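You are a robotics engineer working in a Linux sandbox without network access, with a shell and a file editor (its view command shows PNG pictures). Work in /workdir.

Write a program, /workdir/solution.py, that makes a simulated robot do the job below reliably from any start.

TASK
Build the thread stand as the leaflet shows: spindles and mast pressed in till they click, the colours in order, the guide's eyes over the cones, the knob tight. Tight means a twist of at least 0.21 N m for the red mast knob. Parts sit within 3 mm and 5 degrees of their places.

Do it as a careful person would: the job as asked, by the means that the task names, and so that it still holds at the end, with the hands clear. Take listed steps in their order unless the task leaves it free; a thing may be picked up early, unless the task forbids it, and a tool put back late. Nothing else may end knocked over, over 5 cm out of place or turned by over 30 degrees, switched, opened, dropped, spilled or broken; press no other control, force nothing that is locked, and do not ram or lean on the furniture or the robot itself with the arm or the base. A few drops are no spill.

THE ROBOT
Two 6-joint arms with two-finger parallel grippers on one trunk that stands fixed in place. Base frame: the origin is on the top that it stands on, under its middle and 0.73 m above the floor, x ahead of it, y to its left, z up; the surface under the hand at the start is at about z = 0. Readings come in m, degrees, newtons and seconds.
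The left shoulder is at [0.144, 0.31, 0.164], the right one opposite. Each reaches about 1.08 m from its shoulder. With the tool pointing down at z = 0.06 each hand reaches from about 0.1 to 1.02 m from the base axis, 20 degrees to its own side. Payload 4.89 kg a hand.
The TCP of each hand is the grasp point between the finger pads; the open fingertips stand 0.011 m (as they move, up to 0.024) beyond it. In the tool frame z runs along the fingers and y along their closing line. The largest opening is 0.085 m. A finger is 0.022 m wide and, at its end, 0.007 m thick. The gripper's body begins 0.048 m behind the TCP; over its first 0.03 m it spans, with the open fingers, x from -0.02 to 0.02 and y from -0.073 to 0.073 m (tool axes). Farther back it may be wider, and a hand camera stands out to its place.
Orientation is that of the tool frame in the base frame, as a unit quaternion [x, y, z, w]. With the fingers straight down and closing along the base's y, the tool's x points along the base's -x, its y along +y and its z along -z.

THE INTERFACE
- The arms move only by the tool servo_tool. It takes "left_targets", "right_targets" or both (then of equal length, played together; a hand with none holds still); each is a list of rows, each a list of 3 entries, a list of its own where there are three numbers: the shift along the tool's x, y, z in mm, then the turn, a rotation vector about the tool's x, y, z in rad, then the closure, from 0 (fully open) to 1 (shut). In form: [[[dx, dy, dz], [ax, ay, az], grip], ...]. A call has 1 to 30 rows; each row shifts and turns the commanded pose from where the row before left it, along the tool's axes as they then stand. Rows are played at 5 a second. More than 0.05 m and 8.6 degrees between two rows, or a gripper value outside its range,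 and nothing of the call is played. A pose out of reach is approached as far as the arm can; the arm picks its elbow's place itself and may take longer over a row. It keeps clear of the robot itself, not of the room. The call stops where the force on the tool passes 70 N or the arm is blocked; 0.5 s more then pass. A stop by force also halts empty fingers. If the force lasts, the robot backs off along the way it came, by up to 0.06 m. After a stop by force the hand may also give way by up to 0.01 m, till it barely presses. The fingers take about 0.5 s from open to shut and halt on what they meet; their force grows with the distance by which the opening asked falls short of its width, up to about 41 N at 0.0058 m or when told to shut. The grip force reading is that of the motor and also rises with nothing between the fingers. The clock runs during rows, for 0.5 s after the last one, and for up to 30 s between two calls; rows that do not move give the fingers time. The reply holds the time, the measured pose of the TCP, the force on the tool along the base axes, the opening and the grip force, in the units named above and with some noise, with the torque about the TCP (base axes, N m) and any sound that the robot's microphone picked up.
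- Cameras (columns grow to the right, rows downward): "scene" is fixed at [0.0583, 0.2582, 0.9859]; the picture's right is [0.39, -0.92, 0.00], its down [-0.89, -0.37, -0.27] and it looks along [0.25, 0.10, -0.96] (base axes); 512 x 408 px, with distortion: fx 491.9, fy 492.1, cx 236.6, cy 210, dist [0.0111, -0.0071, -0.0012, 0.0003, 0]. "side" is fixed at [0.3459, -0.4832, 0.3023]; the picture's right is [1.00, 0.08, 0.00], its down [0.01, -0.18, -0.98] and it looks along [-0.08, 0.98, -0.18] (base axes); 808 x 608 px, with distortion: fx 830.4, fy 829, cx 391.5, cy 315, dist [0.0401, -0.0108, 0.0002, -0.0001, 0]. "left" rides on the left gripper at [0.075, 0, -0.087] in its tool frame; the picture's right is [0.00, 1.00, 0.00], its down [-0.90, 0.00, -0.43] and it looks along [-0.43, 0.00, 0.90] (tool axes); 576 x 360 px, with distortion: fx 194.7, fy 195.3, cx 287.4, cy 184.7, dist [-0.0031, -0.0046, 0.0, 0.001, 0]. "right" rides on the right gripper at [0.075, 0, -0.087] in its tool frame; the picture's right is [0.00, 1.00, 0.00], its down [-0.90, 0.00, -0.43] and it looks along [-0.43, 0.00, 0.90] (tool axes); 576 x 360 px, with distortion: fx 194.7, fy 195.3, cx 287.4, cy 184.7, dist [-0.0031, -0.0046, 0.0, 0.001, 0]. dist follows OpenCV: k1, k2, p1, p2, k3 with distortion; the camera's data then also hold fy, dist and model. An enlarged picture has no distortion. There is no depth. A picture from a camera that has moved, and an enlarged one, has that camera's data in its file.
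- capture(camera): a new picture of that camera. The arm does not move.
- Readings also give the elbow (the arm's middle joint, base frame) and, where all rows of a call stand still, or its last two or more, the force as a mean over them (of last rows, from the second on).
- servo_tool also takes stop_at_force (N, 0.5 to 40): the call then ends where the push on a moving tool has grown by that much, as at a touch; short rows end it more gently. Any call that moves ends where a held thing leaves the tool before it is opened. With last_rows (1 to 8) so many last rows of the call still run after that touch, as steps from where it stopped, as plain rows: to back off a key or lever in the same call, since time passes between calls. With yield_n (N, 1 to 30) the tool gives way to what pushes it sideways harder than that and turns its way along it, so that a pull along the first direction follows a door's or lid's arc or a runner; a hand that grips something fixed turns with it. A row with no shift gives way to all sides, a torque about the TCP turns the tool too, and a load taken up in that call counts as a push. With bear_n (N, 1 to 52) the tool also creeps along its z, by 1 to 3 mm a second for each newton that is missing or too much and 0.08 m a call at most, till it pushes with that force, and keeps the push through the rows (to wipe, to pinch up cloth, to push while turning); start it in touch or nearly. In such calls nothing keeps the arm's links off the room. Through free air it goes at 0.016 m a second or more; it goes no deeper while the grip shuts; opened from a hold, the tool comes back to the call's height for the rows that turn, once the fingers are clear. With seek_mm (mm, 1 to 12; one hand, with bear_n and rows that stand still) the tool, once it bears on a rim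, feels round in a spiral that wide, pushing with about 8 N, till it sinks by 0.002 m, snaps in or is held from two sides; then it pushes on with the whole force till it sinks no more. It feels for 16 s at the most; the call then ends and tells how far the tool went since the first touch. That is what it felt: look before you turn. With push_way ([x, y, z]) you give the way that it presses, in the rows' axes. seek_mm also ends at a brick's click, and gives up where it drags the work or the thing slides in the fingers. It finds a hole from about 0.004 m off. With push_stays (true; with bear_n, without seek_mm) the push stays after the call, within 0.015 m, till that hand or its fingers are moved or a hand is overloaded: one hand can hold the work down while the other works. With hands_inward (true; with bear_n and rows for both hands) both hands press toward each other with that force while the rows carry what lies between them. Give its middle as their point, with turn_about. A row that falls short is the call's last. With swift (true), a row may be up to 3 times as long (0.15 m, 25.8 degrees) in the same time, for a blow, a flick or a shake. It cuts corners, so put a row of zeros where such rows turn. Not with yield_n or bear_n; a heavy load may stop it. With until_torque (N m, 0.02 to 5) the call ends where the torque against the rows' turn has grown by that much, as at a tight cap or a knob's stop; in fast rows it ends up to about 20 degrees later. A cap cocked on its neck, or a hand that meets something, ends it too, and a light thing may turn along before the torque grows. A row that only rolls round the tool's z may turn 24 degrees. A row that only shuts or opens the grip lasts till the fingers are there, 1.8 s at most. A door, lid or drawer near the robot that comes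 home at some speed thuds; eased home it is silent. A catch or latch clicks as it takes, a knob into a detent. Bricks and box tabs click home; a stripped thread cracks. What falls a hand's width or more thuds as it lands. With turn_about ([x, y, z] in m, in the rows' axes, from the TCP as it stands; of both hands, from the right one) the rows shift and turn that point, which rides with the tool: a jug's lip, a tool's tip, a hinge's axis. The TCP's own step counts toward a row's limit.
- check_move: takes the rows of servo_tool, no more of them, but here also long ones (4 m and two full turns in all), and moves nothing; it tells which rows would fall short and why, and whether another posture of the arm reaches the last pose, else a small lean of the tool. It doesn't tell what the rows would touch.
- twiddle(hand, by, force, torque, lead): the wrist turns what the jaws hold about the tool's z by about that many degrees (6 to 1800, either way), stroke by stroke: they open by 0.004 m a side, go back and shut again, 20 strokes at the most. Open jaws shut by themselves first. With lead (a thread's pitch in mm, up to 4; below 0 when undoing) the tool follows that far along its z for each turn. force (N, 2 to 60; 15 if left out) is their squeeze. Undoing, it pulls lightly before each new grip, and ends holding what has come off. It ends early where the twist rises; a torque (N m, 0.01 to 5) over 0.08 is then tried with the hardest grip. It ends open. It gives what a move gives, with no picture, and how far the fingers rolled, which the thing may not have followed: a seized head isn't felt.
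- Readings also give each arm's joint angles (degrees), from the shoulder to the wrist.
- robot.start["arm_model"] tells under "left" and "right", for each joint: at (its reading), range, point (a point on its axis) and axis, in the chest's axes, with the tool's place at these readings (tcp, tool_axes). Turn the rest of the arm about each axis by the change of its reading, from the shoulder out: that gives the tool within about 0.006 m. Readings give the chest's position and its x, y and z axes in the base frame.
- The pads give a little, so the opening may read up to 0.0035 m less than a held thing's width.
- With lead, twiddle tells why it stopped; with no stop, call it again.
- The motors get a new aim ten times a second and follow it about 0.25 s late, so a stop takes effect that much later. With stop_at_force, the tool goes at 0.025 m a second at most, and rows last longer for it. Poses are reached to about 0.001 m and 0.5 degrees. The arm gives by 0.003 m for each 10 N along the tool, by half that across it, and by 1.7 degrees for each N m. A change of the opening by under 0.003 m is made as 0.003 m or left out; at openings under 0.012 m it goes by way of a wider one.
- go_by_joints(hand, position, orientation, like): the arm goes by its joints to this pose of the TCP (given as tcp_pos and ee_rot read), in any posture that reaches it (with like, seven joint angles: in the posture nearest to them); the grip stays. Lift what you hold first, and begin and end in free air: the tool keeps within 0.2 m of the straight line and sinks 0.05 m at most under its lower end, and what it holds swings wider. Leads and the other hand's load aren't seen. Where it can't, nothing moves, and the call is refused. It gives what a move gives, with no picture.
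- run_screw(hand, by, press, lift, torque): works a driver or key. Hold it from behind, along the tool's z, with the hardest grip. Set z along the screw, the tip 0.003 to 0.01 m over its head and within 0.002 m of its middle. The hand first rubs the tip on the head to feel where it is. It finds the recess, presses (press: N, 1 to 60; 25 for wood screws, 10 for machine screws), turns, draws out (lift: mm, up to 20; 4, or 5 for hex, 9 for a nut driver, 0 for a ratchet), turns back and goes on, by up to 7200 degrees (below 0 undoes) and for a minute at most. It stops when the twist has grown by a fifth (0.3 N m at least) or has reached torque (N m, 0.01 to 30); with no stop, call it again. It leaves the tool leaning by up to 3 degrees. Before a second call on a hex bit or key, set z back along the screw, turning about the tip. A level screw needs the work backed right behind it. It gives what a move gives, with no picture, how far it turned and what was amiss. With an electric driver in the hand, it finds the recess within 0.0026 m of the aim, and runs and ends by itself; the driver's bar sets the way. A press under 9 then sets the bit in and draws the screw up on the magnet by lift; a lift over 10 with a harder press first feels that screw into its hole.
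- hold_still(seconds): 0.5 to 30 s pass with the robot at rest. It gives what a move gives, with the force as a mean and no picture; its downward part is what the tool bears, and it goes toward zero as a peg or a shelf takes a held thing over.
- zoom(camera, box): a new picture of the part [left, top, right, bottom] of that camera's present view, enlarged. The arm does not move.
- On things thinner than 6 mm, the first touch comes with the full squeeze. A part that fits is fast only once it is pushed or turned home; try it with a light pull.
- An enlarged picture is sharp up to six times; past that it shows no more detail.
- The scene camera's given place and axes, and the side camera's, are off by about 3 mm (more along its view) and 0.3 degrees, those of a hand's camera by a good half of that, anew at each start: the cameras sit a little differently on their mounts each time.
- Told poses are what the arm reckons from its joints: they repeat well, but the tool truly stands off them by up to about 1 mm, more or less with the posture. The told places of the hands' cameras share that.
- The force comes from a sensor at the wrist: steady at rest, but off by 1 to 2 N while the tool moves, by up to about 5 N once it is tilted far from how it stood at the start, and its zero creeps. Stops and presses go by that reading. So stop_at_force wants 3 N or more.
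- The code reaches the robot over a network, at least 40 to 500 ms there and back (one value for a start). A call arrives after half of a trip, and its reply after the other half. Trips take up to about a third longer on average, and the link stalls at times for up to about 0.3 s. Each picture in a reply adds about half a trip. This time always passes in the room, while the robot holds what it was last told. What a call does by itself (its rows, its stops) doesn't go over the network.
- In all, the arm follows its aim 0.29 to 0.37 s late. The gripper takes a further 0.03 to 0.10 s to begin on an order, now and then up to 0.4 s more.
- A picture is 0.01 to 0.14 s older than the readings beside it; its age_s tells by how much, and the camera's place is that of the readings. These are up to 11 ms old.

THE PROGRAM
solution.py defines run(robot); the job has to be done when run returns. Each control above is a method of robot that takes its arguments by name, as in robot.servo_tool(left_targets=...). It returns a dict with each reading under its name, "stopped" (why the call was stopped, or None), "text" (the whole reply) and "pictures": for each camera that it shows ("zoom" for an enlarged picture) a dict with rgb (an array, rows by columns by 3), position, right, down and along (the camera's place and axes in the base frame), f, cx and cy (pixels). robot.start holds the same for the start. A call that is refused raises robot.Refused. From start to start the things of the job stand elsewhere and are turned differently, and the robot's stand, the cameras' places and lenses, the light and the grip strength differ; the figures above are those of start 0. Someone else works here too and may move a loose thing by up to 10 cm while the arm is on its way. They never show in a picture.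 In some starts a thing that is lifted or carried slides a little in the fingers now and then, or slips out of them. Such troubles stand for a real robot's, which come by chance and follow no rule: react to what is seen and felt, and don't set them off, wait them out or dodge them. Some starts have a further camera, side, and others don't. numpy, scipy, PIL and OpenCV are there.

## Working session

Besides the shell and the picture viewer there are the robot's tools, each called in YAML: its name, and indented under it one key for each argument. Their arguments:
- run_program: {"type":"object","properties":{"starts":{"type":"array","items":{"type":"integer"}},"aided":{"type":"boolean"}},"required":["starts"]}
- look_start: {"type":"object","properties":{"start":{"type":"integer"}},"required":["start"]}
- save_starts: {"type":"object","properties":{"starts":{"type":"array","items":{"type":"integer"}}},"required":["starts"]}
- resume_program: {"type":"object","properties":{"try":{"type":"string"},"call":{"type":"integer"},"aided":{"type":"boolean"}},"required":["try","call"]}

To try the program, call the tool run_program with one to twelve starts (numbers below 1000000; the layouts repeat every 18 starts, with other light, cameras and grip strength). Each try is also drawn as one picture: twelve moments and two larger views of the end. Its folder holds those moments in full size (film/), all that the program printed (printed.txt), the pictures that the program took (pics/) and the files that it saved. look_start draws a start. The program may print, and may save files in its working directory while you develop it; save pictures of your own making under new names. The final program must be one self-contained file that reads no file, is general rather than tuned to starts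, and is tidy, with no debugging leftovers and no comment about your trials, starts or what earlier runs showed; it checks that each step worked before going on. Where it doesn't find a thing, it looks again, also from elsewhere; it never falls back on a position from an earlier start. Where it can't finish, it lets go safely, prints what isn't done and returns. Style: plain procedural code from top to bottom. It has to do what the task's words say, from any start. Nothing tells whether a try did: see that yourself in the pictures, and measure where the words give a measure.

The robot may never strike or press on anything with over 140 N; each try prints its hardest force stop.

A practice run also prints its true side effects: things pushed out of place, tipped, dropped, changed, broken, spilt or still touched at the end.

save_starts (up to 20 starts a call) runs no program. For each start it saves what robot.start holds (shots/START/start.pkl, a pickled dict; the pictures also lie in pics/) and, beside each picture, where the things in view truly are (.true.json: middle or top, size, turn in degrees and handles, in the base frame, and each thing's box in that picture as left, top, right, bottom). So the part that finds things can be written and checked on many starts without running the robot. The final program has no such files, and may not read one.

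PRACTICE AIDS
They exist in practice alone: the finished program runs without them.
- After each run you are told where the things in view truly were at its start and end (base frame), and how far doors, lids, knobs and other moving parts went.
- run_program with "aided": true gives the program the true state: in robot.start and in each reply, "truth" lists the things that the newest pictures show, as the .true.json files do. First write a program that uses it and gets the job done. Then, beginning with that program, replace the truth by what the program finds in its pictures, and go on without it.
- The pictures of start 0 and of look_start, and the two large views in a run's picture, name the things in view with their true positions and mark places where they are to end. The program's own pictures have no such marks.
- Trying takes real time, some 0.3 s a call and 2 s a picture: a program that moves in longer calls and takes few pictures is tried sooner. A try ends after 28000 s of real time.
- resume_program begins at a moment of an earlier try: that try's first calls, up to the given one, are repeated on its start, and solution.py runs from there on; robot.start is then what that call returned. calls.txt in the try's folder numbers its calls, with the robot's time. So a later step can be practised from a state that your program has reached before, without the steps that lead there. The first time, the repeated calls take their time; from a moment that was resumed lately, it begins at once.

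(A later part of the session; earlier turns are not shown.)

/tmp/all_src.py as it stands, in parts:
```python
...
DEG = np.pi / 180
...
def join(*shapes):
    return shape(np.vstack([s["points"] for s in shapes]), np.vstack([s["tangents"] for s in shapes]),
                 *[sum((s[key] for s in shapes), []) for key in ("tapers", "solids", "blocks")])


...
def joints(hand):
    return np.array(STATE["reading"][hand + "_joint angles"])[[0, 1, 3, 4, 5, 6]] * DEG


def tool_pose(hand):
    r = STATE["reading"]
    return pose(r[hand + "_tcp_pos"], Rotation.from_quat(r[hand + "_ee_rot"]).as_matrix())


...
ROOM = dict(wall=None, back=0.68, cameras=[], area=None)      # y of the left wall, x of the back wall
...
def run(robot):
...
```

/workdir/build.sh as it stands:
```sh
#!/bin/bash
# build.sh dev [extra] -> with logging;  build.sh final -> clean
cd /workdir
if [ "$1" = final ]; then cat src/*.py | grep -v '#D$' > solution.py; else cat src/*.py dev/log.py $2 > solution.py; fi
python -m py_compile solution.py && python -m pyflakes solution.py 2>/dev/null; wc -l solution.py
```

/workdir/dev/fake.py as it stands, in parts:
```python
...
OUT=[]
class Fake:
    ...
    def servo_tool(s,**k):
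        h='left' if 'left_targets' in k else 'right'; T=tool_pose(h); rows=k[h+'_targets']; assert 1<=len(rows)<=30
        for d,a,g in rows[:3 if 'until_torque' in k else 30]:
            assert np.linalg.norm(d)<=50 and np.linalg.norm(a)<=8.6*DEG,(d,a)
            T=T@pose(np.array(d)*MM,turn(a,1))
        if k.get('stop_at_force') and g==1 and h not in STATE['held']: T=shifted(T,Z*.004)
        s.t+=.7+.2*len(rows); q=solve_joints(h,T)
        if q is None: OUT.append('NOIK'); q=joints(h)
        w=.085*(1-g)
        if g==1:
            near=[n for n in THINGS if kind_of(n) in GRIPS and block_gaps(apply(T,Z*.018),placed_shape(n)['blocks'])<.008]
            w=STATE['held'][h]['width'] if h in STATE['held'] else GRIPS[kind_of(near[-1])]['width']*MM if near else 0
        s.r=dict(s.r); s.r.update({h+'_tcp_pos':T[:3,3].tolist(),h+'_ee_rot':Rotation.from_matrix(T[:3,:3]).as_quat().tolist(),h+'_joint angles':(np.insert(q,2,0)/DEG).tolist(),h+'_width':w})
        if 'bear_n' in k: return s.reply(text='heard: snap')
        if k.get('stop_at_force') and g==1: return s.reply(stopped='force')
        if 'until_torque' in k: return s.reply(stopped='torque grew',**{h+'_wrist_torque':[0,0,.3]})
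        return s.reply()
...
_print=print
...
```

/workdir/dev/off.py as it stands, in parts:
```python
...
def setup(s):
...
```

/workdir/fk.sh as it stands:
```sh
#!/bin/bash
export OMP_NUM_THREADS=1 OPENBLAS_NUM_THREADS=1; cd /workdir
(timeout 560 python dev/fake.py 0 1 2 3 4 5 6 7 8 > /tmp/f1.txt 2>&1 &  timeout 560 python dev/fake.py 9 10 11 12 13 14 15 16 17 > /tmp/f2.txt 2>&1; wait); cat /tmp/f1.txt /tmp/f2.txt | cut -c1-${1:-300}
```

```bash
cd /workdir && cat src/60_looking.py src/65_search.py src/66_finding.py src/67_watching.py
```

```text
# ---------------------------------------------------------------- looking

HAND_CAMERA = {}     # each hand camera's place in its tool frame, and its lens
BALL = unit(RANDOM.normal(size=(60, 3)))


def read_cameras(start):
    for name, picture in start["pictures"].items():
        view = make_view(name, picture)
        if name in HANDS:
            HAND_CAMERA[name] = dict(view, camera=inverse(tool_pose(name)) @ view["told"])
        else:
            ROOM["cameras"].append(view["told"][:3, 3])


def hand_view(hand, T):
    """What the hand's camera would be with the tool at T, without a picture."""
    return dict(HAND_CAMERA[hand], camera=T @ HAND_CAMERA[hand]["camera"] @ MOUNTS[hand], mask=None, hiders=[])


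def gripper_solids(T, opening):
    half, tip = opening / 2 / MM, fingertip(opening) / MM
    pieces = [prism(rectangle(42, 60), -85, -47)]
    for s in (-1, 1):
        pieces += [at(prism(rectangle(24, 15), tip - 42, tip + 1), 0, s * (half + 7)),
                   at(prism(rectangle(40, 40), tip - 80, tip - 37), 0, s * (half + 18)),
                   at(prism(rectangle(30, 44), -100, tip - 68), 0, s * 50)]
    return moved(join(*pieces), T)["solids"]


def mask_arms(view):
    """Marks what the arms hide in a view; a hand's own gripper hides only what lies behind it."""
    view["mask"] = np.zeros(view["image"].shape[:2], np.uint8)
    for hand in HANDS:
        centres, radii, link = body_balls(hand, joints(hand), STATE["reading"][hand + "_width"])
        pixels, depth = project(view, centres[0])
        if hand == view["name"]:
            view["hiders"] = gripper_solids(tool_pose(hand), STATE["reading"][hand + "_width"])
            depth[link >= 5] = 0
        for centre, radius, away in zip(centres[0], radii, depth):
            if away > radius + 0.01:
                rim = project(view, centre + radius * BALL)[0]
                cv2.fillConvexPoly(view["mask"], cv2.convexHull(np.clip(rim, -9999, 9999).astype(np.int32)), 1)
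    return view


def take(camera, box=None):
    """A new view from a camera, or of a part of its picture, enlarged."""
    if box is None:
        picture = call("capture", camera=camera)["pictures"][camera]
    else:
        picture = call("zoom", camera=camera, box=[int(round(v)) for v in box])["pictures"]["zoom"]
    return mask_arms(make_view(camera, picture))


def take_close(hand, points, border=0.012):
    """An enlarged view from a hand's camera that holds these points."""
    view = hand_view(hand, tool_pose(hand))
    pixels, depth = project(view, np.asarray(points))
    size = view["size"]
    low, high = np.clip(pixels.min(0), 0, size), np.clip(pixels.max(0), 0, size)
    extent = high - low + 2 * border * view["f"] / max(np.median(depth), 0.05)
    half = size / 2 * np.clip((extent / size).max(), 1 / 6, 1)
    middle = np.clip((low + high) / 2, half, size - half)
    return take(hand, [*(middle - half), *(middle + half)])


def viewpoints(hand, point, away):
    """Tool poses that give a hand's camera a clear view of a point, as (effort, eye, pose)."""
    scene, solids, found = setting(hand, alone=True), solids_around(), []
    for heading, tilt, more in product(range(0, 360, 30), (0, 20, 40), (0, 0.05, 0.1)):
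        T = facing(point, heading * DEG, tilt * DEG) @ pose(-Z * (away + more))
        q = solve_joints(hand, T)
        if q is not None and clearance(scene, q)[0] > 0.02 and lowest_point(scene, q) > cruise():
            eye = hand_view(hand, T)["camera"][:3, 3]
            sight = np.linspace(point + 0.05 * unit(eye - point), eye, 12)
            centres, radii, link = body_balls(hand, q, scene["opening"])
            blocked = (ball_gaps(sight[None], np.full(12, 0.01), centres[:, link < 5], radii[link < 5])[0] < 0
                       or hidden(sight[:1], eye, solids)[0])
            found.append((0.3 * np.abs(q - joints(hand)).sum() + tilt / 40 + 10 * more + 5 * blocked, eye, T))
    return found


def look_at(point, away, eyes, hands=HANDS):
    """Takes a hand's camera to a view of a point that differs from the earlier eyes; returns that hand, or None."""
    options = [(effort + 1.5 * (hand != STATE["busy"]) + 3 * (hand in STATE["held"]), hand, eye, T)
               for hand in hands for effort, eye, T in viewpoints(hand, point, away)
               if all(np.linalg.norm(eye - earlier) > 0.1 for earlier in eyes)]
    for _, hand, eye, T in sorted(options, key=lambda option: option[0])[:6]:
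        with suppress(Trouble):
            make_way(hand, [T])
            travel(hand, T)
            eyes.append(eye)
            return hand
    return None


# ---------------------------------------------------------------- searching for shapes
# Views are laid onto level planes. Edges that truly lie in a plane fall on one another there, whatever the view.

def blind_spots(view, solids=()):
    """Where in a view the robot or these solids hide the room."""
    columns, rows = np.meshgrid(*[np.arange(1.5, n, 4) for n in view["size"]])
    rays = np.stack([columns - view["middle"][0], rows - view["middle"][1], 0 * rows + view["f"]], -1) / view["f"]
    covered = hidden(apply(view["camera"], rays.reshape(-1, 3)), view["camera"][:3, 3], view["hiders"] + list(solids))
    covered = cv2.resize(covered.reshape(rows.shape).astype(np.uint8), tuple(view["size"].tolist()))
    return cv2.dilate(covered | view["mask"], np.ones((7, 7), np.uint8))


def make_chart(views, low=(-0.14, -0.65), high=(0.82, 0.85), cell=0.0025):
    size = [cv2.getOptimalDFTSize(int((b - a) / cell)) for a, b in zip(low, high)]
    spots = np.stack(np.meshgrid(*[a + cell * np.arange(n) for a, n in zip(low, size)], [0], indexing="ij"), -1)[:, :, 0]
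    sources = []
    for view in views:
        blur = max(0.3, 0.35 * cell * view["f"] / view["camera"][2, 3])
        image = cv2.GaussianBlur(100 * np.log(view["image"].clip(0) + 15), (0, 0), blur)
        sources.append((view, image, 1 - blind_spots(view).astype(np.float32)))
    return dict(views=views, sources=sources, spots=spots.astype(np.float32), cell=cell, layers={})


def edge_layer(chart, height):
    """The edges in one plane as complex numbers whose angle is twice that of the edge's normal."""
    total, weights = 0, 0.25
    for view, image, is_open in chart["sources"]:
        pixels, depth = project(view, chart["spots"] + Z * height)
        pixels = pixels.astype(np.float32)
        flat = cv2.remap(image, pixels, None, cv2.INTER_LINEAR, borderMode=cv2.BORDER_REPLICATE)
        slope = (cv2.Scharr(flat, -1, 0, 1) + 1j * cv2.Scharr(flat, -1, 1, 0)) / 32
        edges = (slope * slope).sum(2)
        edges /= np.maximum(np.abs(edges), 1.3 * cv2.GaussianBlur(np.abs(edges), (0, 0), 1.5)) + 25
        detail = (view["f"] * chart["cell"]) ** 2 * max(view["camera"][2, 3] - height, 0) / np.maximum(depth, 0.02) ** 3
        weight = cv2.remap(is_open, pixels, None, cv2.INTER_NEAREST) * (depth > 0.03) * np.minimum(detail, 1.5)
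        total, weights = total + weight * edges, weights + weight
    return (total / weights).astype(np.complex64)


def search(chart, s, yaws=(0,), count=6):
    """The likeliest places of a shape that stands on the table, as (score, pose), best first."""
    points, tangents = edges_of(s, 50 * Z)
    apart = max(0.02, np.linalg.norm(points[:, :2], axis=1).max())
    shares = np.mean([~hidden(points, turn(Z, a) @ (Z + 0.5 * X), s["solids"]) for a in np.arange(6) * np.pi / 3], 0)
    level = (np.abs(tangents[:, 2]) < 0.3) & (shares > 0.2)
    points, tangents, shares = points[level], tangents[level], shares[level] ** 2
    heights, size = np.round(points[:, 2] / 0.004).astype(int), chart["spots"].shape[:2]
    for height in set(heights) - set(chart["layers"]):
        layer = edge_layer(chart, height * 0.004)
        parts = np.dstack([layer.real, layer.imag])
        parts = cv2.GaussianBlur(parts, (0, 0), 0.6) - cv2.GaussianBlur(parts, (0, 0), 5)
        chart["layers"][height] = fft2(parts[..., 0] + 1j * parts[..., 1])
    best, best_yaw = np.full(size, -1.0), np.zeros(size)
    for yaw in yaws:
        R, spectrum = turn(Z, yaw * DEG), 0
        cells = np.round(points @ R.T / chart["cell"]).astype(int)[:, :2] % size
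        values = -shares * (tangents @ R.T @ [1, 1j, 0]) ** 2 / shares.sum()
        for height in set(heights):
            stamp, here = np.zeros(size, np.complex64), heights == height
            np.add.at(stamp, tuple(cells[here].T), values[here])
            spectrum = spectrum + chart["layers"][height] * fft2(stamp).conj()
        score = ifft2(spectrum).real
        best, best_yaw = np.maximum(best, score), np.where(score > best, yaw, best_yaw)
    found = []
    for _ in range(count):
        cell = np.unravel_index(best.argmax(), size)
        found.append((best[cell], pose(chart["spots"][cell], turn(Z, best_yaw[cell] * DEG))))
        best[np.linalg.norm(chart["spots"] - chart["spots"][cell], axis=2) < apart] = -1
    return found


# ---------------------------------------------------------------- searching for a part that has fallen
# Random poses are scored on the edges that no known thing explains, and the best are varied ever less. A pose is a
# row: x and y of the part's middle, the height that it rests on, the heading toward which it leans, and the lean.

def strange_edges(view, spot, blur):
    """A view's sharp edges, but for those of known things (two channels, at twice their angle), and what is in sight."""
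    scale = view["f"] / np.linalg.norm(view["camera"][:3, 3] - spot)
    covered = blind_spots(view, solids_around("base", "rack"))
    known = covered.copy()
    for name in {"base", "rack"} & set(standing()):
        for place in project(view, visible_edges(view, placed_shape(name))[0])[0]:
            cv2.circle(known, place.round().astype(int).tolist(), round(max(2.8 * MM * scale, 2)), 1, -1)
    slope = ((view["gx"] + 1j * view["gy"]) ** 2).sum(2)
    sharp = cv2.morphologyEx(np.sqrt(np.abs(slope)), cv2.MORPH_TOPHAT, np.ones((7, 7), np.uint8)) ** 2
    pixels, across = np.dstack(np.meshgrid(*map(np.arange, view["size"]))), np.exp(0.5j * np.angle(slope))
    beside = np.maximum(*[sample(np.abs(slope), pixels + side * np.dstack([across.real, across.imag])) for side in (-1, 1)])
    slope = across ** 2 * (np.abs(slope) >= beside) * (1 - known) * sharp / (sharp + 4 * view["grain"] ** 2)
    field = np.dstack([slope.real, slope.imag, 1 - covered]).astype(np.float32)
    field = cv2.GaussianBlur(field, (0, 0), max(blur * scale, 1.2))
    field[[0, -1]], field[:, [0, -1]] = 0, 0
    return field


def middle_of(s):
    return (s["points"].min(0) + s["points"].max(0)) / 2


def sketch(s):
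    """A shape about its middle: hull corners, and edge points in random order as (point, direction, offset aside)."""
    sides = [[*(a + share * (b - a)), *unit(b - a), side * (ra + share * (rb - ra))] for a, ra, b, rb in s["tapers"]
             for share in np.arange(0, 1, 1.5 * MM / np.linalg.norm(b - a)) for side in (-1, 1)]
    edges = RANDOM.permutation(np.vstack([np.c_[s["points"], s["tangents"], 0 * s["points"][:, 0]], *sides]))
    return s["points"][ConvexHull(s["points"]).vertices] - middle_of(s), edges - np.r_[middle_of(s), 0, 0, 0, 0]


def row_frames(rows, corners):
    R = Rotation.from_euler("ZY", rows[:, 3:]).as_matrix() @ turn(Z, np.pi / 2)
    return R, np.c_[rows[:, :2], rows[:, 2] - (R[:, 2] @ corners.T).min(1)]


def best_rows(rows, corners, edges, fields, rests):
    """The rows in the order of how well these edges fall on those of the fields; the leans of rest are likelier."""
    scores = []
    for some in np.array_split(rows, 1 + len(rows) // 10000):
        (R, middles), total, weight = row_frames(some, corners), 0, 0.7
        points, tangents = middles[:, None] + edges[:, :3] @ R.swapaxes(1, 2), edges[:, 3:6] @ R.swapaxes(1, 2)
        for view, field in fields:
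            outline = points + edges[:, 6:] * unit(np.cross(R[:, :, 2], middles - view["camera"][:3, 3]))[:, None]
            pixels = project(view, outline)[0]
            seen, ways = sample(field, pixels), unit(project(view, outline + MM * tangents)[0] - pixels)
            total = total + (seen @ [1, 1j, 0] * (ways @ [1, -1j]) ** 2).real.mean(1)
            weight = weight + seen[..., 2].mean(1)
        scores.append(total / weight * np.where(np.isin(some[:, 4], rests), 1.12, 1))
    return rows[np.argsort(np.concatenate(scores))]


def distinct(rows, count, apart):
    kept = rows[:1]
    for row in rows:
        if len(kept) < count and np.linalg.norm((kept - row) * [1, 1, 1, 0, 0.03], axis=1).min() > apart:
            kept = np.vstack([kept, row])
    return kept


def search_fallen(name, views, spot, reach):
    """The likeliest poses of a part that stands, lies or leans near a spot, on the table, the base or the rack."""
    (corners, edges), rests = sketch(shape_of(name)), np.array(GRIPS[kind_of(name)]["rests"]) * DEG
    length, n, apart = np.ptp(corners, axis=0).max(), 100000 + int(3e6 * reach), 0.002 + reach / 20
    rows = RANDOM.uniform([*spot[:2] - reach, 0, 0, 0], [*spot[:2] + reach, 0, 2 * np.pi, 2], (n, 5))
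    for support, top in ("base", 0.016), ("rack", 0.034):
        if support in standing():
            over = block_gaps(rows[:, :3] + Z * 0.008, placed_shape(support)["blocks"]) < 0.003
            rows[over & (RANDOM.random(n) < 0.7), 2] = top
    rows[:3 * n // 5, 4] = RANDOM.choice(np.r_[rests, rests[1:]], 3 * n // 5)
    coarse, fine = ([(view, strange_edges(view, spot, blur)) for view in views] for blur in (1.4 * MM, 0.4 * MM))
    for count, keep in ((5, 60000), (20, 8000), (80, 8000)):
        rows = best_rows(rows, corners, edges[:count], coarse, rests)[:keep]
    for size, fields in zip((5, 4, 3, 3, 2, 2, 1, 1, 0.5), [coarse] * 3 + [fine] * 6):
        rows = np.repeat(distinct(rows, 50, apart), 100, 0)
        steps = RANDOM.normal(size=rows.shape) * RANDOM.random((len(rows), 1)) * [1, 1, 0, 2 / length, 2 / length]
        steps[:, :2] += RANDOM.normal(size=(len(rows), 1)) * 20 * length * row_frames(rows, corners)[0][:, :2, 2]
        steps[np.isin(rows[:, 4], rests) & (RANDOM.random(len(rows)) < 0.9), 4] = 0
        steps[rows[:, 4] == 0, 3] *= 20
        steps[::100] = 0
        rows = best_rows(rows + size * MM * steps, corners, edges[:160], fields, rests)
    frames = zip(*row_frames(distinct(rows, 25, apart), corners))
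    return [pose(middle, R) @ pose(-middle_of(shape_of(name))) for R, middle in frames]


# ---------------------------------------------------------------- finding the things on the table

REDNESS = {"knob": (0.22, 1), "pink cone": (0.135, 0.7), "cream cone": (-0.07, 0.135), "teal cone": (-1, -0.07)}
YAWS = {"base": range(0, 360, 5), "rack": range(0, 180, 3), "guide": range(0, 360, 6), "leaflet": range(-104, -75, 2)}
LEVEL = (8, 8, 0.01, 0.01, 0.01, 5)


def has_colour(name, T, views):
    low, high = REDNESS.get(name, (-1, 1))
    return low < redness(shape_of(name), T, views) < high


def slid_to_fit(name, T, views):
    """Slides a wide thing along its x till its ends lie on the strongest edges."""
    s = shape_of(name)
    ends = np.abs(s["tangents"][:, 0]) < 0.5
    ends = shape(s["points"][ends], s["tangents"][ends])

    def contrast(A):
        seen = [(view, *visible_edges(view, moved(ends, A))[:2]) for view in views]
        powers = [seek_edges(view, *edge_pixels(view, p, t)[:2], 2)[1] for view, p, t in seen if len(p)]
        return sum(np.minimum(power, 20).sum() for power in powers)

    places = sorted((T @ pose(X * x) for x in np.arange(-0.3, 0.3, 0.004)), key=contrast, reverse=True)
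    return next((A for A in places[:12] if has_place(name, A, 0.012)), T)


def candidates(name, chart):
    """Places where the chart shows the thing standing, as (certainty, pose), best first."""
    kind, views, found = kind_of(name), chart["views"], []
    s, around = assembly(name) if kind == "base" else shape_of(name), solids_around(*family(name))
    for score, T in search(chart, s, YAWS.get(kind, (0,)), 4 if kind in YAWS else 8):
        if score > 0.13 and kind == "leaflet":
            T = slid_to_fit(name, fit(s, T, views, (0.01, 8, 0.01, 0.01, 0.01, 2), (5, 3), axes=T[:3, :3]), views)
        if score > 0.13 and has_place(name, T):
            T = fit(s, T, views, LEVEL, (4, 2.5, 1.5), around)
            if has_colour(name, T, views) and has_place(name, T):
                found.append((score * agreement(s, T, views, around)[0], T))
    return sorted(found, key=lambda f: -f[0])


def fallen_candidates(name, views, spot, reach):
    """Poses near a spot in which the views show a fallen part, as (certainty, pose), best first."""
    s, around, found = shape_of(name), solids_around(), []
    for T in search_fallen(name, views, spot, reach):
        x, y, _ = apply(T, middle_of(s))
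        if x > -0.04 and y < ROOM["wall"] - 0.025 and has_place(name, T, -0.003):
            T = fit(s, T, views, (1, 1, 0.3, 0.3, 0.3, 2), (0.8, 0.6), around, pivot=middle_of(s))
            share, sights = agreement(s, T, views, around)
            if has_colour(name, T, views):
                propped = min(abs(lean_of(T) / DEG - rest) for rest in GRIPS[kind_of(name)]["rests"]) > 1
                found.append((share * min(sights / 2.5, 1) - 0.06 * propped, T))
    return sorted(found, key=lambda f: -f[0])


def find_wall(views):
    """The wall's foot is the strongest long line on the robot's left."""
    chart = make_chart(views, (0, 0.44), (0.6, 0.95))
    lines = -edge_layer(chart, 0).real.mean(0)
    ROOM["wall"] = float(chart["spots"][0, (lines - cv2.GaussianBlur(lines[None], (0, 0), 6)[0]).argmax(), 1])


def find_things(views, least):
    """Notes afresh each thing that the views show with at least this certainty."""
    THINGS.clear()
    chart = make_chart(views)
    for name in ON_TABLE:
        found = candidates(name, chart)
        log("find", name, [(round(c, 2), show(T)) for c, T in found[:2]])  #D
        if found and found[0][0] > (0.06 if name in BYSTANDERS else least):
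            note(name, found[0][1])


def fill_rack(views):
    """Tells at which end of the rack the mast stands; the spindles stand in the other holes."""
    upper = join(bar(14, 14, 110, 200, 4), bar(10, 10, 200, 216))

    def mast_shows(T):
        first = T @ rack_seats("mast")[0]["T"]
        return agreement(upper, fit(upper, first, views, (2, 2, 0.01, 0.01, 0.01, 0.01), (3, 2)), views)[0]

    note("rack", max((THINGS["rack"]["T"] @ spin(yaw) for yaw in (0, 180)), key=mast_shows))
    for name, seat in zip((*SPINDLES, "mast"), rack_seats("spindle") + rack_seats("mast")):
        note(name, seat_pose(seat), "rack")


# ---------------------------------------------------------------- keeping track of the things

STANDING, STEADY = (4, 4, 0.5, 0.1, 0.1, 3), (2.5, 2.5, 0.5, 0.1, 0.1, 0.5)


def best_fit(name, starts, view, spread, **options):
    """The best fit of a thing, with what sits on it, from several first guesses: agreement, share in sight, pose."""
    s, around = assembly(name), solids_around(*family(name))
    lobes = (0, 15, -15) if name == "knob" else (0,)
    fits = [fit(s, T @ spin(yaw), [view], spread, others=around, **options) for T in starts for yaw in lobes]
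    share, sights, T = max(((*agreement(s, T, [view], around), T) for T in fits), key=lambda f: f[0] * f[1] ** 0.2)
    faint = kind_of(name) == "spindle" and lies(T)      # it mirrors what it lies on
    return share * (1.4 if faint else 1), sights, T


def sighting(hand, name, T, spread):
    """Fits a thing that should be near T to an enlarged picture: agreement, share in sight, pose."""
    view = take_close(hand, corners_of(moved(assembly(name), T)))
    share, sights, found = best_fit(name, [T], view, spread)
    snap("locate", name, view, T, found, share, sights)  #D
    return share, sights, found


def clarity(name):
    """How well a thing can agree with a picture: parts that sit on it have some play, and shade one another."""
    return 0.8 if name == "base" and len(family(name)) > 6 else 1.0


def locate(hand, name, T, spread=STANDING, least=0.5):
    """The pose of a thing that should be near T; None if a close look does not show it there."""
    share, sights, found = sighting(hand, name, T, spread)
    return found if share > least * clarity(name) and sights > 0.15 else None


def confirm(hand, name):
    """Makes sure of a thing's pose, as far as it is in sight, before the hand works on it."""
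    T = levelled(THINGS[name]["T"]) if name in ("base", "rack") else THINGS[name]["T"]
    share, sights, found = sighting(hand, name, T, STEADY if name == "base" else STANDING)
    if sights > 0.25 and share < 0.5 * clarity(name):
        lose(name)
        raise Trouble(f"the {name} is not where it was")
    if sights > 0.25 or (sights > 0.1 and share > 0.75):
        note(name, found, THINGS[name]["on"])


def look_around(hand):
    """Makes sure that the loose things near a hand are still where they were."""
    view = take(hand)
    for name in standing():
        T = THINGS[name]["T"]
        near = np.linalg.norm((T - tool_pose(hand))[:2, 3]) < 0.2
        if near and THINGS[name]["on"] is None and kind_of(name) != "leaflet":
            share, sights, found = best_fit(name, [T], view, STANDING, reaches=(3, 2, 1.2))
            log("  around", name, f"{share:.2f} {sights:.2f} {distance(T, found) / MM:.1f}")  #D
            if sights > 0.4 and (share < 0.55 or distance(T, found) > 2.5 * MM):
                confirm(hand, name)


def table_spots(near):
    """Points all over the table's working part, nearest first."""
    spots = [np.array([x, y, 0]) for x in (0.18, 0.42) for y in np.arange(ROOM["wall"] - 0.13, -0.3, -0.24)]
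    return sorted(spots, key=lambda spot: np.linalg.norm(spot - near))


def near_sight(view, T):
    return in_sight(view, T[None, :3, 3])[0] and distance(T, view["camera"]) < 0.5


def find_seated(name, view, seats):
    """Notes a thing if it is in one of the seats that this view holds."""
    for seat in seats:
        aslant = np.linalg.norm((view["camera"] - seat_pose(seat))[:2, 3]) > 0.04      # from above, a hole looks like a rod
        if THINGS[name]["lost"] and not sitter(seat) and aslant and near_sight(view, seat_pose(seat)):
            confirm(view["name"], seat["on"])
            if locate(view["name"], name, seat_pose(seat), SEATED, 0.7) is not None:
                note(name, seat_pose(seat), seat["on"])


def find_standing(name, views):
    """Notes a thing if it stands on the table near the last view; else returns a place farther off that may be it."""
    hints = []
    for certainty, T in candidates(name, make_chart(views + [take("scene")]))[:4]:
        T = spun_like(T, THINGS[name]["T"], 180) if name == "rack" else T
        log("  place", name, round(certainty, 2), show(T))  #D
        if near_sight(views[-1], T):
            found = locate(views[-1]["name"], name, T, least=0.7)
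            if found is not None:
                note(name, found)
                return []
        elif certainty > 0.15:
            hints.append(T[:3, 3])
    return hints[:1]


def find_fallen(name, views, spot):
    """Notes a part if it has fallen near a spot: the likeliest places are looked at closely from three sides."""
    s, tried = shape_of(name), []
    for certainty, T in fallen_candidates(name, views, spot, 0.2):
        middle, close, eyes = apply(T, middle_of(s)), [], []
        if certainty < 0.45 or len(tried) > 2 or any(np.linalg.norm(middle - place) < 0.035 for place in tried):
            continue
        tried.append(middle)
        while len(close) < 3 and look_at(middle, 0.16 + middle[2], eyes):
            close.append(take_close(STATE["busy"], apply(T, corners_of(s)), 0.04))
        found = fallen_candidates(name, close, middle, 0.035) if len(close) > 1 else []
        log_fallen(name, certainty, T, found, views, close, spot)  #D
        if found and found[0][0] > 0.54:
            return note(name, found[0][1])


def check_side(name):
    """A knob or a guide looks much the same upside down: a near view tells whether it is its underside that shows."""
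    T, g = THINGS[name]["T"], GRIPS[name]
    hand = look_at(T[:3, 3], 0.17, []) or STATE["busy"]
    over = T @ pose(Z * g["top"] * MM, turn(Y, np.pi) @ turn(X, (g["rests"][-1] - 180) * DEG))
    upright, (share, _, over) = sighting(hand, name, T, STANDING)[0], sighting(hand, name, over, (4, 4, 1, 1, 1, 3))
    if share > max(0.72, upright - 0.15 * (name == "knob")):      # the knob's top has no edges of its own
        note(name, over)


def find_again(name, seats, rounds):
    """Looks for a thing in these seats and all around: from where the hand is, then at spot after spot."""
    last = THINGS[name]["T"][:3, 3] * [1, 1, 0]
    spots, visited = [last] + table_spots(last), []
    while spots and len(visited) < rounds and THINGS[name]["lost"]:
        spot, views, eyes, hints = spots.pop(0), [], [], []
        visited.append(spot)
        while THINGS[name]["lost"] and len(eyes) < 3 and (not views and spot is last or look_at(spot, 0.24, eyes)):
            views.append(take(STATE["busy"]))
            find_seated(name, views[-1], seats)
            if THINGS[name]["lost"] and kind_of(name) not in RODS:
                hints = find_standing(name, views[-3:])
        if THINGS[name]["lost"] and kind_of(name) in GRIPS and len(views) > 1:
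            find_fallen(name, views, spot)
        spots = [hint for hint in hints if np.linalg.norm(visited - hint, axis=1).min() > 0.05] + spots
    if name in {"knob", "guide"} & set(standing()) and not THINGS[name]["on"] and lean_of(THINGS[name]["T"]) < 10 * DEG:
        check_side(name)


def find_lost(seats):
    """Finds what is lost from view; seats tells for a part where it may have come to sit."""
    for name in [name for name, thing in THINGS.items() if thing["lost"] and thing["on"] is None]:
        needed = name not in BYSTANDERS and (name != "rack" or "mast" not in family("base"))
        find_again(name, seats.get(name, []) + rack_seats(name), 12 if needed else 1)
        if THINGS[name]["lost"] and needed:
            raise Trouble(f"the {name} is nowhere to be seen")
        if THINGS[name]["lost"]:
            del THINGS[name]


def survey(start):
    """Looks all around from where the hands start, finds how the cameras sit, and finds the things."""
    views = [mask_arms(make_view(name, start["pictures"][name])) for name in (*HANDS, "scene")]
    find_wall(views)
    for hand in HANDS:
        T = shifted(tool_pose(hand), Z * max(0.34 - tool_pose(hand)[2, 3], 0))
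        slide(hand, T, 0.03)
        for roll in (115, -115, 0):
            with suppress(Trouble):
                travel(hand, T @ spin(roll))
                views.append(take(hand))
    find_things([view for view in views if view["name"] in HANDS], 0.12)
    marks = [name for name in THINGS if kind_of(name) != "leaflet"]
    calibrate([shape_of(name) for name in marks], [THINGS[name]["T"] for name in marks], views, 1, (7, 5, 3.5, 2.5, 1.5))
    find_things(views, 0.17)
    find_wall(views)
    ROOM["back"] = max([THINGS[name]["T"][0, 3] + 0.205 for name in THINGS if "leaflet" in name], default=ROOM["back"])
    for name in ON_TABLE:
        if name not in THINGS and name not in BYSTANDERS:
            THINGS[name] = dict(T=pose((0.3, ROOM["wall"] - 0.35, 0)), on=None, lost=True)
    find_lost({})
    fill_rack([view for view in views if view["name"] in HANDS] + [take(STATE["busy"])])
    corners = np.vstack([corners_of(placed_shape(name)) for name in standing(BYSTANDERS)])
    ROOM["area"] = cv2.convexHull(corners[:, :2].astype(np.float32))


def calibrate_closely(hand):
    """Finds more exactly how a hand's camera sits, from three near views of the base."""
    eyes, views = [], []
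    while len(views) < 3 and look_at(THINGS["base"]["T"][:3, 3], 0.18, eyes, [hand]):
        confirm(hand, "base")
        views.append(take_close(hand, corners_of(placed_shape("base"))))
        views[-1]["hiders"] += solids_around(*family("base"))
    if len(views) > 1:
        note("base", calibrate([assembly("base")], [THINGS["base"]["T"]], views, 0.5, (3, 2, 1.2, 0.8, 0.6))[0])
    log("mount", hand, len(views), np.round(twist_between(np.eye(4), MOUNTS[hand]) / np.repeat([MM, DEG], 3), 2))  #D
    STATE["calibrated"].add(hand)
```

```bash
cd /workdir && sed -i "s/GRIPS\[kind_of(near\[-1\])\]\['width'\]\*MM if near/width_of(near[-1]) if near/" dev/fake.py && ./build.sh dev && ./fk.sh 220
```

```text
2256 solution.py
0 L0 L0|sp L15|sp L15|sp L30|ho R0|ho R0|ho R0|te R0|cr R0|pi R0|ma R30|gu R0|kn R0 NOIK sim 710 cpu 26
1 |sp L15 L15|sp L15|sp L15|ho L30|ho L30|ho L30|te R0 R0|cr R0|pi R0|ma R15|gu R0|kn R15 R0 sim 700 cpu 27
2 |sp R15 R15|sp R0|sp R15|ho R0|ho R0|ho R15|te R0|cr R0|pi R0|ma R15|gu R0|kn R30 R0 sim 671 cpu 26
3 |sp L15 L15|sp L0|sp L0|ho L0|ho L0|ho L15|pi L0|te L15|cr L0|ma L0 L30|gu L0|kn R0 R0 sim 703 cpu 32
4 |sp L15 L15|sp L0|sp L0|ho L0|ho L0|ho L15|te L15|cr L0|pi L0|ma L15|gu L15|kn R30 R30 R0 sim 686 cpu 27
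5 |sp L15 L15|sp L0|sp L15|ho L0|ho L15|ho L30|pi L0|cr L0|te R0 R0|ma R15|gu R0|kn R30 R0 sim 710 cpu 27
6 |sp L15 L15|sp L0|sp R0 R0|ho R0|ho R0|ho R0|pi R0|cr R0|te R0|ma R30|gu R0|kn R30 R0 sim 704 cpu 27
7 |sp L15 L15|sp L0|sp L15|ho L30|ho L0|ho L30|te R0 R0|cr R0|pi R0|ma R30|gu R0|kn R15 R0 sim 707 cpu 31
8 |sp L15 L15|sp L0|sp L15|ho L0|ho L30|ho R15 R15|te R0|cr R0|pi R15|ma L0|gu L0|kn L30 R0 NOIK sim 724 cpu 24
9 |sp L15 L15|sp L15|sp L15|ho L30|ho L30|ho L30|te L15|cr L15|pi L0|ma R30 R30|gu R30|kn R15 R0 sim 712 cpu 27
10 R15 R15|sp R15|sp R15|sp R15|ho R0|ho R0|ho R0|te R0|cr R0|pi R0|ma R30|gu R0|kn R0 sim 684 cpu 25
11 |sp L15 L15|sp L0|sp L15|ho L0|ho L15|ho L30|te L0|cr L0|pi L0|ma L15|gu L15|kn L30 R0 R0 sim 689 cpu 26
12 |sp R15 R15|sp R15|sp R15|ho R0|ho R0|ho R0|te R0|cr R0|pi R0|ma R15|gu R0|kn L0 L0 sim 664 cpu 26
13 |sp L0 L0|sp L15|sp R30 R30|ho R0|ho R0|ho R0|te R0|cr R0|pi R0|ma R30|gu R0|kn R15 R0 sim 707 cpu 30
14 |sp L15 L15|sp L15|sp L30|ho L30|ho L15|ho L30|te L0|cr L15|pi L30|ma L15|gu L0|kn L15 L0 sim 669 cpu 62
15 |sp L15 L15|sp R0 R0|sp R0|ho R0|ho R0|ho R0|pi R0|cr R0|te R0|ma R15|gu R0|kn R30 R0 sim 731 cpu 33
16 |sp R15 R15|sp R0|sp R0|ho R0|ho R0|ho R30|te R15|cr R0|pi R0|ma R15|gu R0|kn R15x R15x R30 R0 sim 697 cpu 27
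17 |sp L15 L15|sp L0|sp L15|ho L0|ho L30|ho L30|te L0|cr L0|pi L0|ma L15|gu L15|kn R30 R30 R0 sim 700 cpu 28
```

```bash
cd /workdir && cat src/40_arms.py && sed -n 1,80p src/10_geometry.py
```

```text
# ---------------------------------------------------------------- the arms: kinematics and bodies

STATE = dict(robot=None, reading=None, arm={}, opening={}, aim={}, held={}, busy="left", calibrated=set(), heard="",
             berth=0.0, mishaps=[])


def read_arm_model(start):
    for hand in HANDS:
        model = start["arm_model"][hand]
        p = np.array(model["point"])[[0, 1, 3, 4, 5, 6]]
        tcp, across = np.array(model["tcp"]), np.array(model["axis"][1])
        out = across * np.sign(across @ (p[1] - p[0]))
        STATE["arm"][hand] = dict(
            foot=p[0] + start["chest position"], side=np.sign(p[0][1]), shoulder=out @ (p[1] - p[0]),
            fore_offset=out @ (p[2] - p[0]), wrist_offset=out @ (p[4] - p[0]),
            upper=np.linalg.norm(np.cross(p[2] - p[1], out)), fore=np.linalg.norm(p[3] - p[2]),
            wrist=abs((p[5] - p[4]) @ np.array(model["axis"][5])),
            tool=(tcp - p[4]) @ np.array(model["tool_axes"])[:, 2],
            limits=np.array(model["range"])[[0, 1, 3, 4, 5, 6]] * DEG)
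    SHAPES.update(posts=fixed_posts(), plate=at(bar(196, 60, 80, 110), -23))
    SHAPES["robot"] = join(SHAPES["posts"], SHAPES["plate"])


def joints(hand):
    return np.array(STATE["reading"][hand + "_joint angles"])[[0, 1, 3, 4, 5, 6]] * DEG


def tool_pose(hand):
    r = STATE["reading"]
    return pose(r[hand + "_tcp_pos"], Rotation.from_quat(r[hand + "_ee_rot"]).as_matrix())


def arm_plane(arm, pan):
    """The level direction in which an arm points, and the one in which its shoulder sticks out."""
    heading = -arm["side"] * pan
    return (np.stack([np.cos(heading), np.sin(heading), 0 * pan], -1),
            arm["side"] * np.stack([np.sin(heading), -np.cos(heading), 0 * pan], -1))


def forward(hand, q):
    """For rows of joint angles: the tool's poses, and the arm as rods (link, ends, radius, number of balls)."""
    arm, q = STATE["arm"][hand], np.atleast_2d(q)
    ahead, out = arm_plane(arm, q[:, 0])

    def way(angle):
        return np.sin(angle)[:, None] * ahead + np.cos(angle)[:, None] * Z

    pitch = q[:, 1] + q[:, 2] - q[:, 3]
    elbow = arm["foot"] + arm["upper"] * way(q[:, 1])
    wrist = elbow + arm["fore"] * way(q[:, 1] + q[:, 2])
    hinge = way(pitch + np.pi / 2)
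    centre = wrist + arm["wrist_offset"] * out + arm["wrist"] * hinge
    z = np.cos(q[:, 4:5]) * out - np.sin(q[:, 4:5]) * way(pitch)
    x = -np.cos(q[:, 5:6]) * hinge + arm["side"] * np.sin(q[:, 5:6]) * np.cross(z, hinge)
    T = np.tile(np.eye(4), (len(q), 1, 1))
    T[:, :3, :] = np.stack([x, np.cross(z, x), z, centre + arm["tool"] * z], 2)
    shoulder, upper, fore = arm["foot"] + arm["shoulder"] * out, way(q[:, 1]), way(q[:, 1] + q[:, 2])
    return T, [(0, arm["foot"] + 0.06 * out, arm["foot"] + 0.162 * out, 0.068, 3),
               (1, shoulder + 0.04 * upper, shoulder + 0.075 * upper, 0.078, 2),
               (1, shoulder, shoulder + arm["upper"] * upper, 0.058, 9),
               (2, elbow + 0.02 * out, elbow + 0.155 * out, 0.064, 4),
               (3, elbow + arm["fore_offset"] * out, wrist + arm["fore_offset"] * out, 0.047, 10),
               (3, wrist + 0.005 * out - 0.08 * fore, wrist + 0.005 * out + 0.016 * fore, 0.066, 4),
               (4, wrist + 0.04 * out, wrist + arm["wrist_offset"] * out, 0.044, 4),
               (5, centre - (arm["wrist"] + 0.02) * hinge, centre, 0.044, 4),
               (6, centre - 0.02 * z, centre + 0.08 * z, 0.044, 4)]


def solve_joints(hand, T):
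    """The joint angles, in the posture that the arms start in, for a tool pose; None if it is out of reach."""
    arm, z = STATE["arm"][hand], T[:3, 2]
    centre = T[:3, 3] - arm["tool"] * z - arm["foot"]
    level = np.hypot(centre[0], centre[1])
    if level < arm["wrist_offset"] + 0.02:
        return None
    pan = -arm["side"] * np.arctan2(centre[1], centre[0]) - np.arcsin(arm["wrist_offset"] / level)
    ahead, out = arm_plane(arm, pan)
    pitch = np.arctan2(-z @ ahead, -z[2])
    hinge = np.cos(pitch) * ahead - np.sin(pitch) * Z
    wrist = centre - arm["wrist"] * hinge
    r, h = wrist @ ahead, wrist[2]
    cosine = (r * r + h * h - arm["upper"] ** 2 - arm["fore"] ** 2) / (2 * arm["upper"] * arm["fore"])
    if abs(cosine) > 1:
        return None
    elbow = np.arccos(cosine)
    lift = np.arctan2(r, h) - np.arctan2(arm["fore"] * np.sin(elbow), arm["upper"] + arm["fore"] * cosine)
    q = np.array([pan, lift, elbow, lift + elbow - pitch, np.arccos(np.clip(z @ out, -1, 1)),
                  np.arctan2(arm["side"] * T[:3, 0] @ np.cross(z, hinge), -T[:3, 0] @ hinge)])
    return q if within_limits(hand, q) else None


def safe_limits(hand):
    """The joints' ranges, kept off their ends and off the stretched arm and the straight wrist."""
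    limits = STATE["arm"][hand]["limits"] + [4 * DEG, -4 * DEG]
    limits[2], limits[4] = (20 * DEG, 157 * DEG), (20 * DEG, 160 * DEG)
    return limits


def within_limits(hand, q):
    limits = safe_limits(hand)
    return bool(((q >= limits[:, 0]) & (q <= limits[:, 1])).all())


def fingertip(opening):
    """How far the fingertips stand beyond the TCP; they swing forward as they close."""
    return np.sqrt(0.05715 ** 2 - (opening / 2 - 0.0052) ** 2) - 0.0328


def gripper_balls(opening):
    """The gripper as balls (x, y, z, radius) in the tool frame."""
    half, tip = opening / 2 / MM, fingertip(opening) / MM
    low, high = np.array([half + 21, tip - 50]), np.array([min(55 + half / 3, 61), -63 - 0.55 * half])
    balls = [(0, 0, -120, 41), (0, 0, -142, 41), (82, 0, -99, 20), (52, 0, -120, 13),
             (-44, 0, -91, 17), (-44, 0, -111, 17)]
    for s in (-1, 1):
        balls += [(0, s * 13, -67, 20), (0, s * 22, -86, 22)]
        balls += [(0, s * y, z, 15) for share in (0.33, 0.66, 1) for y, z in [low + share * (high - low)]]
        for t in (-1, 1):
            balls += [(t * 9, s * (half + 3.5), tip - 2, 2.5), (t * 7, s * (half + 7), tip - 47, 12),
                      (t * 4, s * low[0], low[1], 11)]
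            balls += [(t * 5, s * (half + 6.5), tip - back, 6.5) for back in (8, 19, 30)]
    return np.array(balls, float) * MM


def surface_balls(s):
    """Small balls all over a shape's blocks."""
    balls = []
    for frame, half, is_round in s["blocks"]:
        x, y, z = (np.linspace(-h, h, 2 + int(h / 0.009)) for h in half)
        a = np.linspace(0, 2 * np.pi, 4 + int(half[0] / 0.003), endpoint=False)
        rim = (np.stack([np.cos(a), np.sin(a)], 1) * half[0] if is_round else
               [(u, v) for u in x for v in y if abs(u) == half[0] or abs(v) == half[1]])
        balls += list(apply(frame, [(u, v, w) for u, v in rim for w in z]))
    return np.c_[balls, np.full(len(balls), MM)]


def body_balls(hand, q, opening, load=None):
    """Centres (rows, balls, 3) and radii of an arm's balls, and the link that each belongs to.

    Links 0 to 6 run from the shoulder to the wrist; 7 is the gripper and 8 its load (kind, pose in the tool).
    """
    T, rods = forward(hand, q)
    groups = [gripper_balls(opening)]
    if load is not None:
        balls = surface_balls(SHAPES[load[0]])
        groups.append(np.c_[apply(load[1], balls[:, :3]), balls[:, 3]])
    centres = [a[:, None] + np.linspace(0, 1, n)[:, None] * (b - a)[:, None] for _, a, b, _, n in rods]
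    centres += [g[:, :3] @ T[:, :3, :3].transpose(0, 2, 1) + T[:, None, :3, 3] for g in groups]
    radii = [np.full(n, r) for *_, r, n in rods] + [g[:, 3] for g in groups]
    links = [np.full(len(r), link) for link, r in zip([rod[0] for rod in rods] + [7, 8], radii)]
    return np.concatenate(centres, 1), np.concatenate(radii), np.concatenate(links)


def fixed_posts():
    """The arms' feet, and the trunk with its pole."""
    feet = [at(join(taper(76, 0, 76, 100), taper(62, 100, 62, 240)), *arm["foot"][:2] / MM)
            for arm in STATE["arm"].values()]
    pole = moved(taper(30, 0, 30, 1000), pose((-0.008, 0, 0.1), turn(Y, -12.5 * DEG)))
    return join(*feet, taper(56, 0, 56, 85), pole)


def block_gaps(centres, blocks):
    """The distance of each point to the nearest of these boxes and cylinders."""
    gaps = np.full(centres.shape[:-1], 1.0)
    for frame, half, is_round in blocks:
        d = np.abs((centres - frame[:3, 3]) @ frame[:3, :3])
        if is_round:
            a, b, c = np.hypot(d[..., 0], d[..., 1]) - half[0], -1.0, d[..., 2] - half[2]
        else:
            a, b, c = d[..., 0] - half[0], d[..., 1] - half[1], d[..., 2] - half[2]
        outside = np.sqrt(np.maximum(a, 0) ** 2 + np.maximum(b, 0) ** 2 + np.maximum(c, 0) ** 2)
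        gaps = np.minimum(gaps, outside + np.minimum(np.maximum(np.maximum(a, b), c), 0))
    return gaps


def ball_gaps(centres, radii, others, other_radii):
    """For each row, the least gap between two sets of balls."""
    squares = ((centres ** 2).sum(-1)[:, :, None] + (others ** 2).sum(-1)[:, None]
               - 2 * centres @ others.transpose(0, 2, 1))
    return (np.sqrt(np.maximum(squares, 0)) - radii[:, None] - other_radii).min((1, 2))
"""Builds the thread stand: spindles, cone holders, cones, mast, guide and knob, in the leaflet's order.

Parts are found by fitting their edge models to pictures. Every grasp and path is planned against a model of
both arms and of what was seen on the table. Lengths are in metres, angles in radians, poses are 4x4 matrices.
"""
from contextlib import suppress
from itertools import islice, product

import cv2
import numpy as np
from scipy.fft import fft2, ifft2
from scipy.spatial import ConvexHull
from scipy.spatial.transform import Rotation

MM = 0.001
DEG = np.pi / 180
X, Y, Z = np.eye(3)
HANDS = ("left", "right")


# ---------------------------------------------------------------- poses

def turn(axis, angle):
    return Rotation.from_rotvec(np.asarray(axis, float) * angle).as_matrix()


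def pose(position=(0, 0, 0), rotation=np.eye(3)):
    T = np.eye(4)
    T[:3, :3] = rotation
    T[:3, 3] = position
    return T


def inverse(T):
    return pose(-T[:3, :3].T @ T[:3, 3], T[:3, :3].T)


def apply(T, points):
    return np.asarray(points) @ T[:3, :3].T + T[:3, 3]


def shifted(T, by):
    return pose(T[:3, 3] + by, T[:3, :3])


def rotvec(R):
    return Rotation.from_matrix(R).as_rotvec()


def spin(degrees):
    return pose(rotation=turn(Z, degrees * DEG))


def yaw_of(T):
    return np.arctan2(T[1, 0], T[0, 0])


def lean_of(T):
    return np.arccos(np.clip(T[2, 2], -1, 1))


def levelled(T):
    return pose(T[:3, 3] * [1, 1, 0], turn(Z, yaw_of(T)))


def unit(v):
    return v / np.maximum(np.linalg.norm(v, axis=-1, keepdims=True), 1e-12)


def distance(a, b):
    return float(np.linalg.norm(a[:3, 3] - b[:3, 3]))


def angle_between(a, b):
    return float(np.linalg.norm(rotvec(a[:3, :3].T @ b[:3, :3])))


def spun_like(T, like, step):
    """The pose T, spun about its own z by whole steps (degrees) till it is most like another."""
    R = T[:3, :3].T @ like[:3, :3]
```

```bash
cd /workdir && cat > /tmp/t1.py <<'E'
exec(open('/workdir/dev/fake.py').read())
import traceback
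_sj=Fake.servo_tool
def sv(s,**k):
    n=len(OUT); h='left' if 'left_targets' in k else 'right'; q0=joints(h); T0=tool_pose(h)
    r=_sj(s,**k)
    if 'NOIK' in OUT[n:]:
        _print(np.round(q0/DEG), np.round(T0,3), np.round(tool_pose(h),3), [f.name for f in traceback.extract_stack()][-6:])
    return r
Fake.servo_tool=sv
for l in (0,8):
    st=setup(l); ROOM['cameras'].clear(); OUT.clear(); r=Fake(st); run(r); _print(' '.join(OUT)[-40:])
E
python /tmp/t1.py
```

```text
[66. 48. 33. 81. 90. 42.] [[-0.91  -0.415 -0.     0.259]
 [-0.415  0.91   0.     0.37 ]
 [ 0.     0.    -1.     0.268]
 [ 0.     0.     0.     1.   ]] [[-0.91  -0.415 -0.     0.259]
 [-0.415  0.91   0.     0.37 ]
 [ 0.     0.    -1.     0.268]
 [ 0.     0.     0.     1.   ]] ['tighten', 'settle', 'slide', 'play', 'call', 'sv']
|cr R0 |pi R0 |ma R30 |gu R0 |kn R0 NOIK
[59. 48. 33. 81. 90. 19.] [[-0.772 -0.636 -0.     0.365]
 [-0.636  0.772  0.     0.335]
 [ 0.     0.    -1.     0.268]
 [ 0.     0.     0.     1.   ]] [[-0.772 -0.636 -0.     0.365]
 [-0.636  0.772  0.     0.335]
 [ 0.     0.    -1.     0.268]
 [ 0.     0.     0.     1.   ]] ['tighten', 'settle', 'slide', 'play', 'call', 'sv']
R0 |pi R15 |ma L0 |gu L0 |kn L30 R0 NOIK
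```

```bash
cd /workdir && sed -i "s/_print(np.round(q0\/DEG).*/_print(np.round(q0\/DEG), np.round(T0,4), k, s.r[h+'_tcp_pos'], s.r[h+'_ee_rot'], safe_limits(h)\/DEG)/; s/for l in (0,8)/for l in (0,)/" /tmp/t1.py && python /tmp/t1.py; sed -n 80,100p src/10_geometry.py
```

```text
[66. 48. 33. 81. 90. 42.] [[-0.91   -0.4147 -0.      0.2589]
 [-0.4147  0.91    0.      0.3699]
 [ 0.      0.     -1.      0.2675]
 [ 0.      0.      0.      1.    ]] {'right_targets': [[[0.0, 0.0, -16.000000000000014], [-7.703719777548943e-34, 0.0, 0.0], 0.43529411764705883], [[0.0, 0.0, -15.99999999999996], [-7.703719777548943e-34, 0.0, -5.301207447673659e-17], 0.43529411764705883], [[0.0, 0.0, -16.000000000000014], [-7.703719777548943e-34, -3.851859888774472e-34, 0.0], 0.43529411764705883]]} [0.2588601118191899, 0.3698737108199698, 0.3155034856825046] [-0.21217767215644648, 0.9772311064626787, 4.635953903248654e-18, -3.463352202935098e-18] [[-166.  166.]
 [ -91.  108.]
 [  20.  157.]
 [ -62.  269.]
 [  20.  160.]
 [-171.  171.]]
|cr R0 |pi R0 |ma R30 |gu R0 |kn R0 NOIK
    R = T[:3, :3].T @ like[:3, :3]
    return T @ spin(step * round(np.arctan2(R[1, 0] - R[0, 1], R[0, 0] + R[1, 1]) / DEG / step))


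def between(A, B, share):
    """The pose at this share of the straight way from A to B."""
    return pose(A[:3, 3] + share * (B[:3, 3] - A[:3, 3]),
                A[:3, :3] @ turn(rotvec(A[:3, :3].T @ B[:3, :3]), share))


# ---------------------------------------------------------------- shapes of the parts (given in mm)
# A shape holds edge points with their directions, tapers (whose outlines depend on the view),
# convex solids that hide what is behind them, and blocks (boxes and cylinders) for collision checks.

def shape(points=(), tangents=(), tapers=(), solids=(), blocks=()):
    return dict(points=np.reshape(points, (-1, 3)), tangents=np.reshape(tangents, (-1, 3)),
                tapers=list(tapers), solids=list(solids), blocks=list(blocks))


def join(*shapes):
    return shape(np.vstack([s["points"] for s in shapes]), np.vstack([s["tangents"] for s in shapes]),
```

```bash
cd /workdir && export OMP_NUM_THREADS=1 OPENBLAS_NUM_THREADS=1; (LEAN=90 timeout 560 python dev/ly.py knob > /tmp/a.txt 2>&1 & LEAN=180 timeout 560 python dev/ly.py knob > /tmp/b.txt 2>&1; wait); cut -c1-150 /tmp/a.txt /tmp/b.txt
```

```text
0 [0.23 0.45 0.02] - there is no way to mov  8s
1 [0.32 0.47 0.02] - there is no way to mov  11s
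2 [0.41 0.37 0.02] - there is no way to mov  12s
3 [0.3  0.5  0.02] - there is no way to mov  13s
4 [0.23 0.33 0.02] - there is no way to mov  13s
5 [0.39 0.54 0.02] - there is no way to mov  9s
6 [0.34 0.56 0.02] - there is no way to mov  10s
7 [0.29 0.34 0.02] - there is no way to mov  11s
8 [0.46 0.46 0.02] P ok R45 R0 4s
9 [0.18 0.23 0.02] - there is no way to mov  21s
10 [0.26 0.36 0.02] - there is no way to mov  17s
11 [0.5  0.55 0.02] - there is no way to mov  13s
12 [0.41 0.39 0.02] - there is no way to mov  11s
13 [0.34 0.35 0.02] P ok R115 R45 R0 14s
14 [0.48 0.68 0.02] P ok L60 L0 7s
15 [0.13 0.31 0.02] - there is no way to mov  10s
16 [0.   0.13 0.02] P there is no way to mov R115x R115x R115x R115x 29s
17 [0.16 0.4  0.02] - there is no way to mov  17s
knob 3 18
0 [0.23 0.45 0.01] - there is no way to mov  5s
1 [0.32 0.47 0.01] P ok L150 R60 R0 10s
2 [0.41 0.37 0.01] P there is no way to mov  10s
3 [0.3  0.5  0.01] - there is no way to mov  9s
4 [0.23 0.33 0.01] - there is no way to mov  10s
5 [0.39 0.54 0.01] - there is no way to mov  6s
6 [0.34 0.56 0.01] P ok R135 R60 R0 8s
7 [0.29 0.34 0.01] P there is no way to mov  9s
8 [0.46 0.46 0.01] P there is no way to mov  11s
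9 [0.18 0.23 0.01] P there is no way to mov  18s
10 [0.26 0.36 0.01] - there is no way to mov  13s
11 [0.5  0.55 0.01] P ok L150 R60 R0 12s
12 [0.41 0.39 0.01] P ok L150 R60 R0 6s
13 [0.34 0.35 0.01] P there is no way to mov  9s
14 [0.48 0.68 0.01] P there is no way to mov  7s
15 [0.13 0.31 0.01] - there is no way to mov  7s
16 [0.   0.13 0.01] P there is no way to mov  11s
17 [0.16 0.4  0.01] - there is no way to mov  13s
knob 4 18
```

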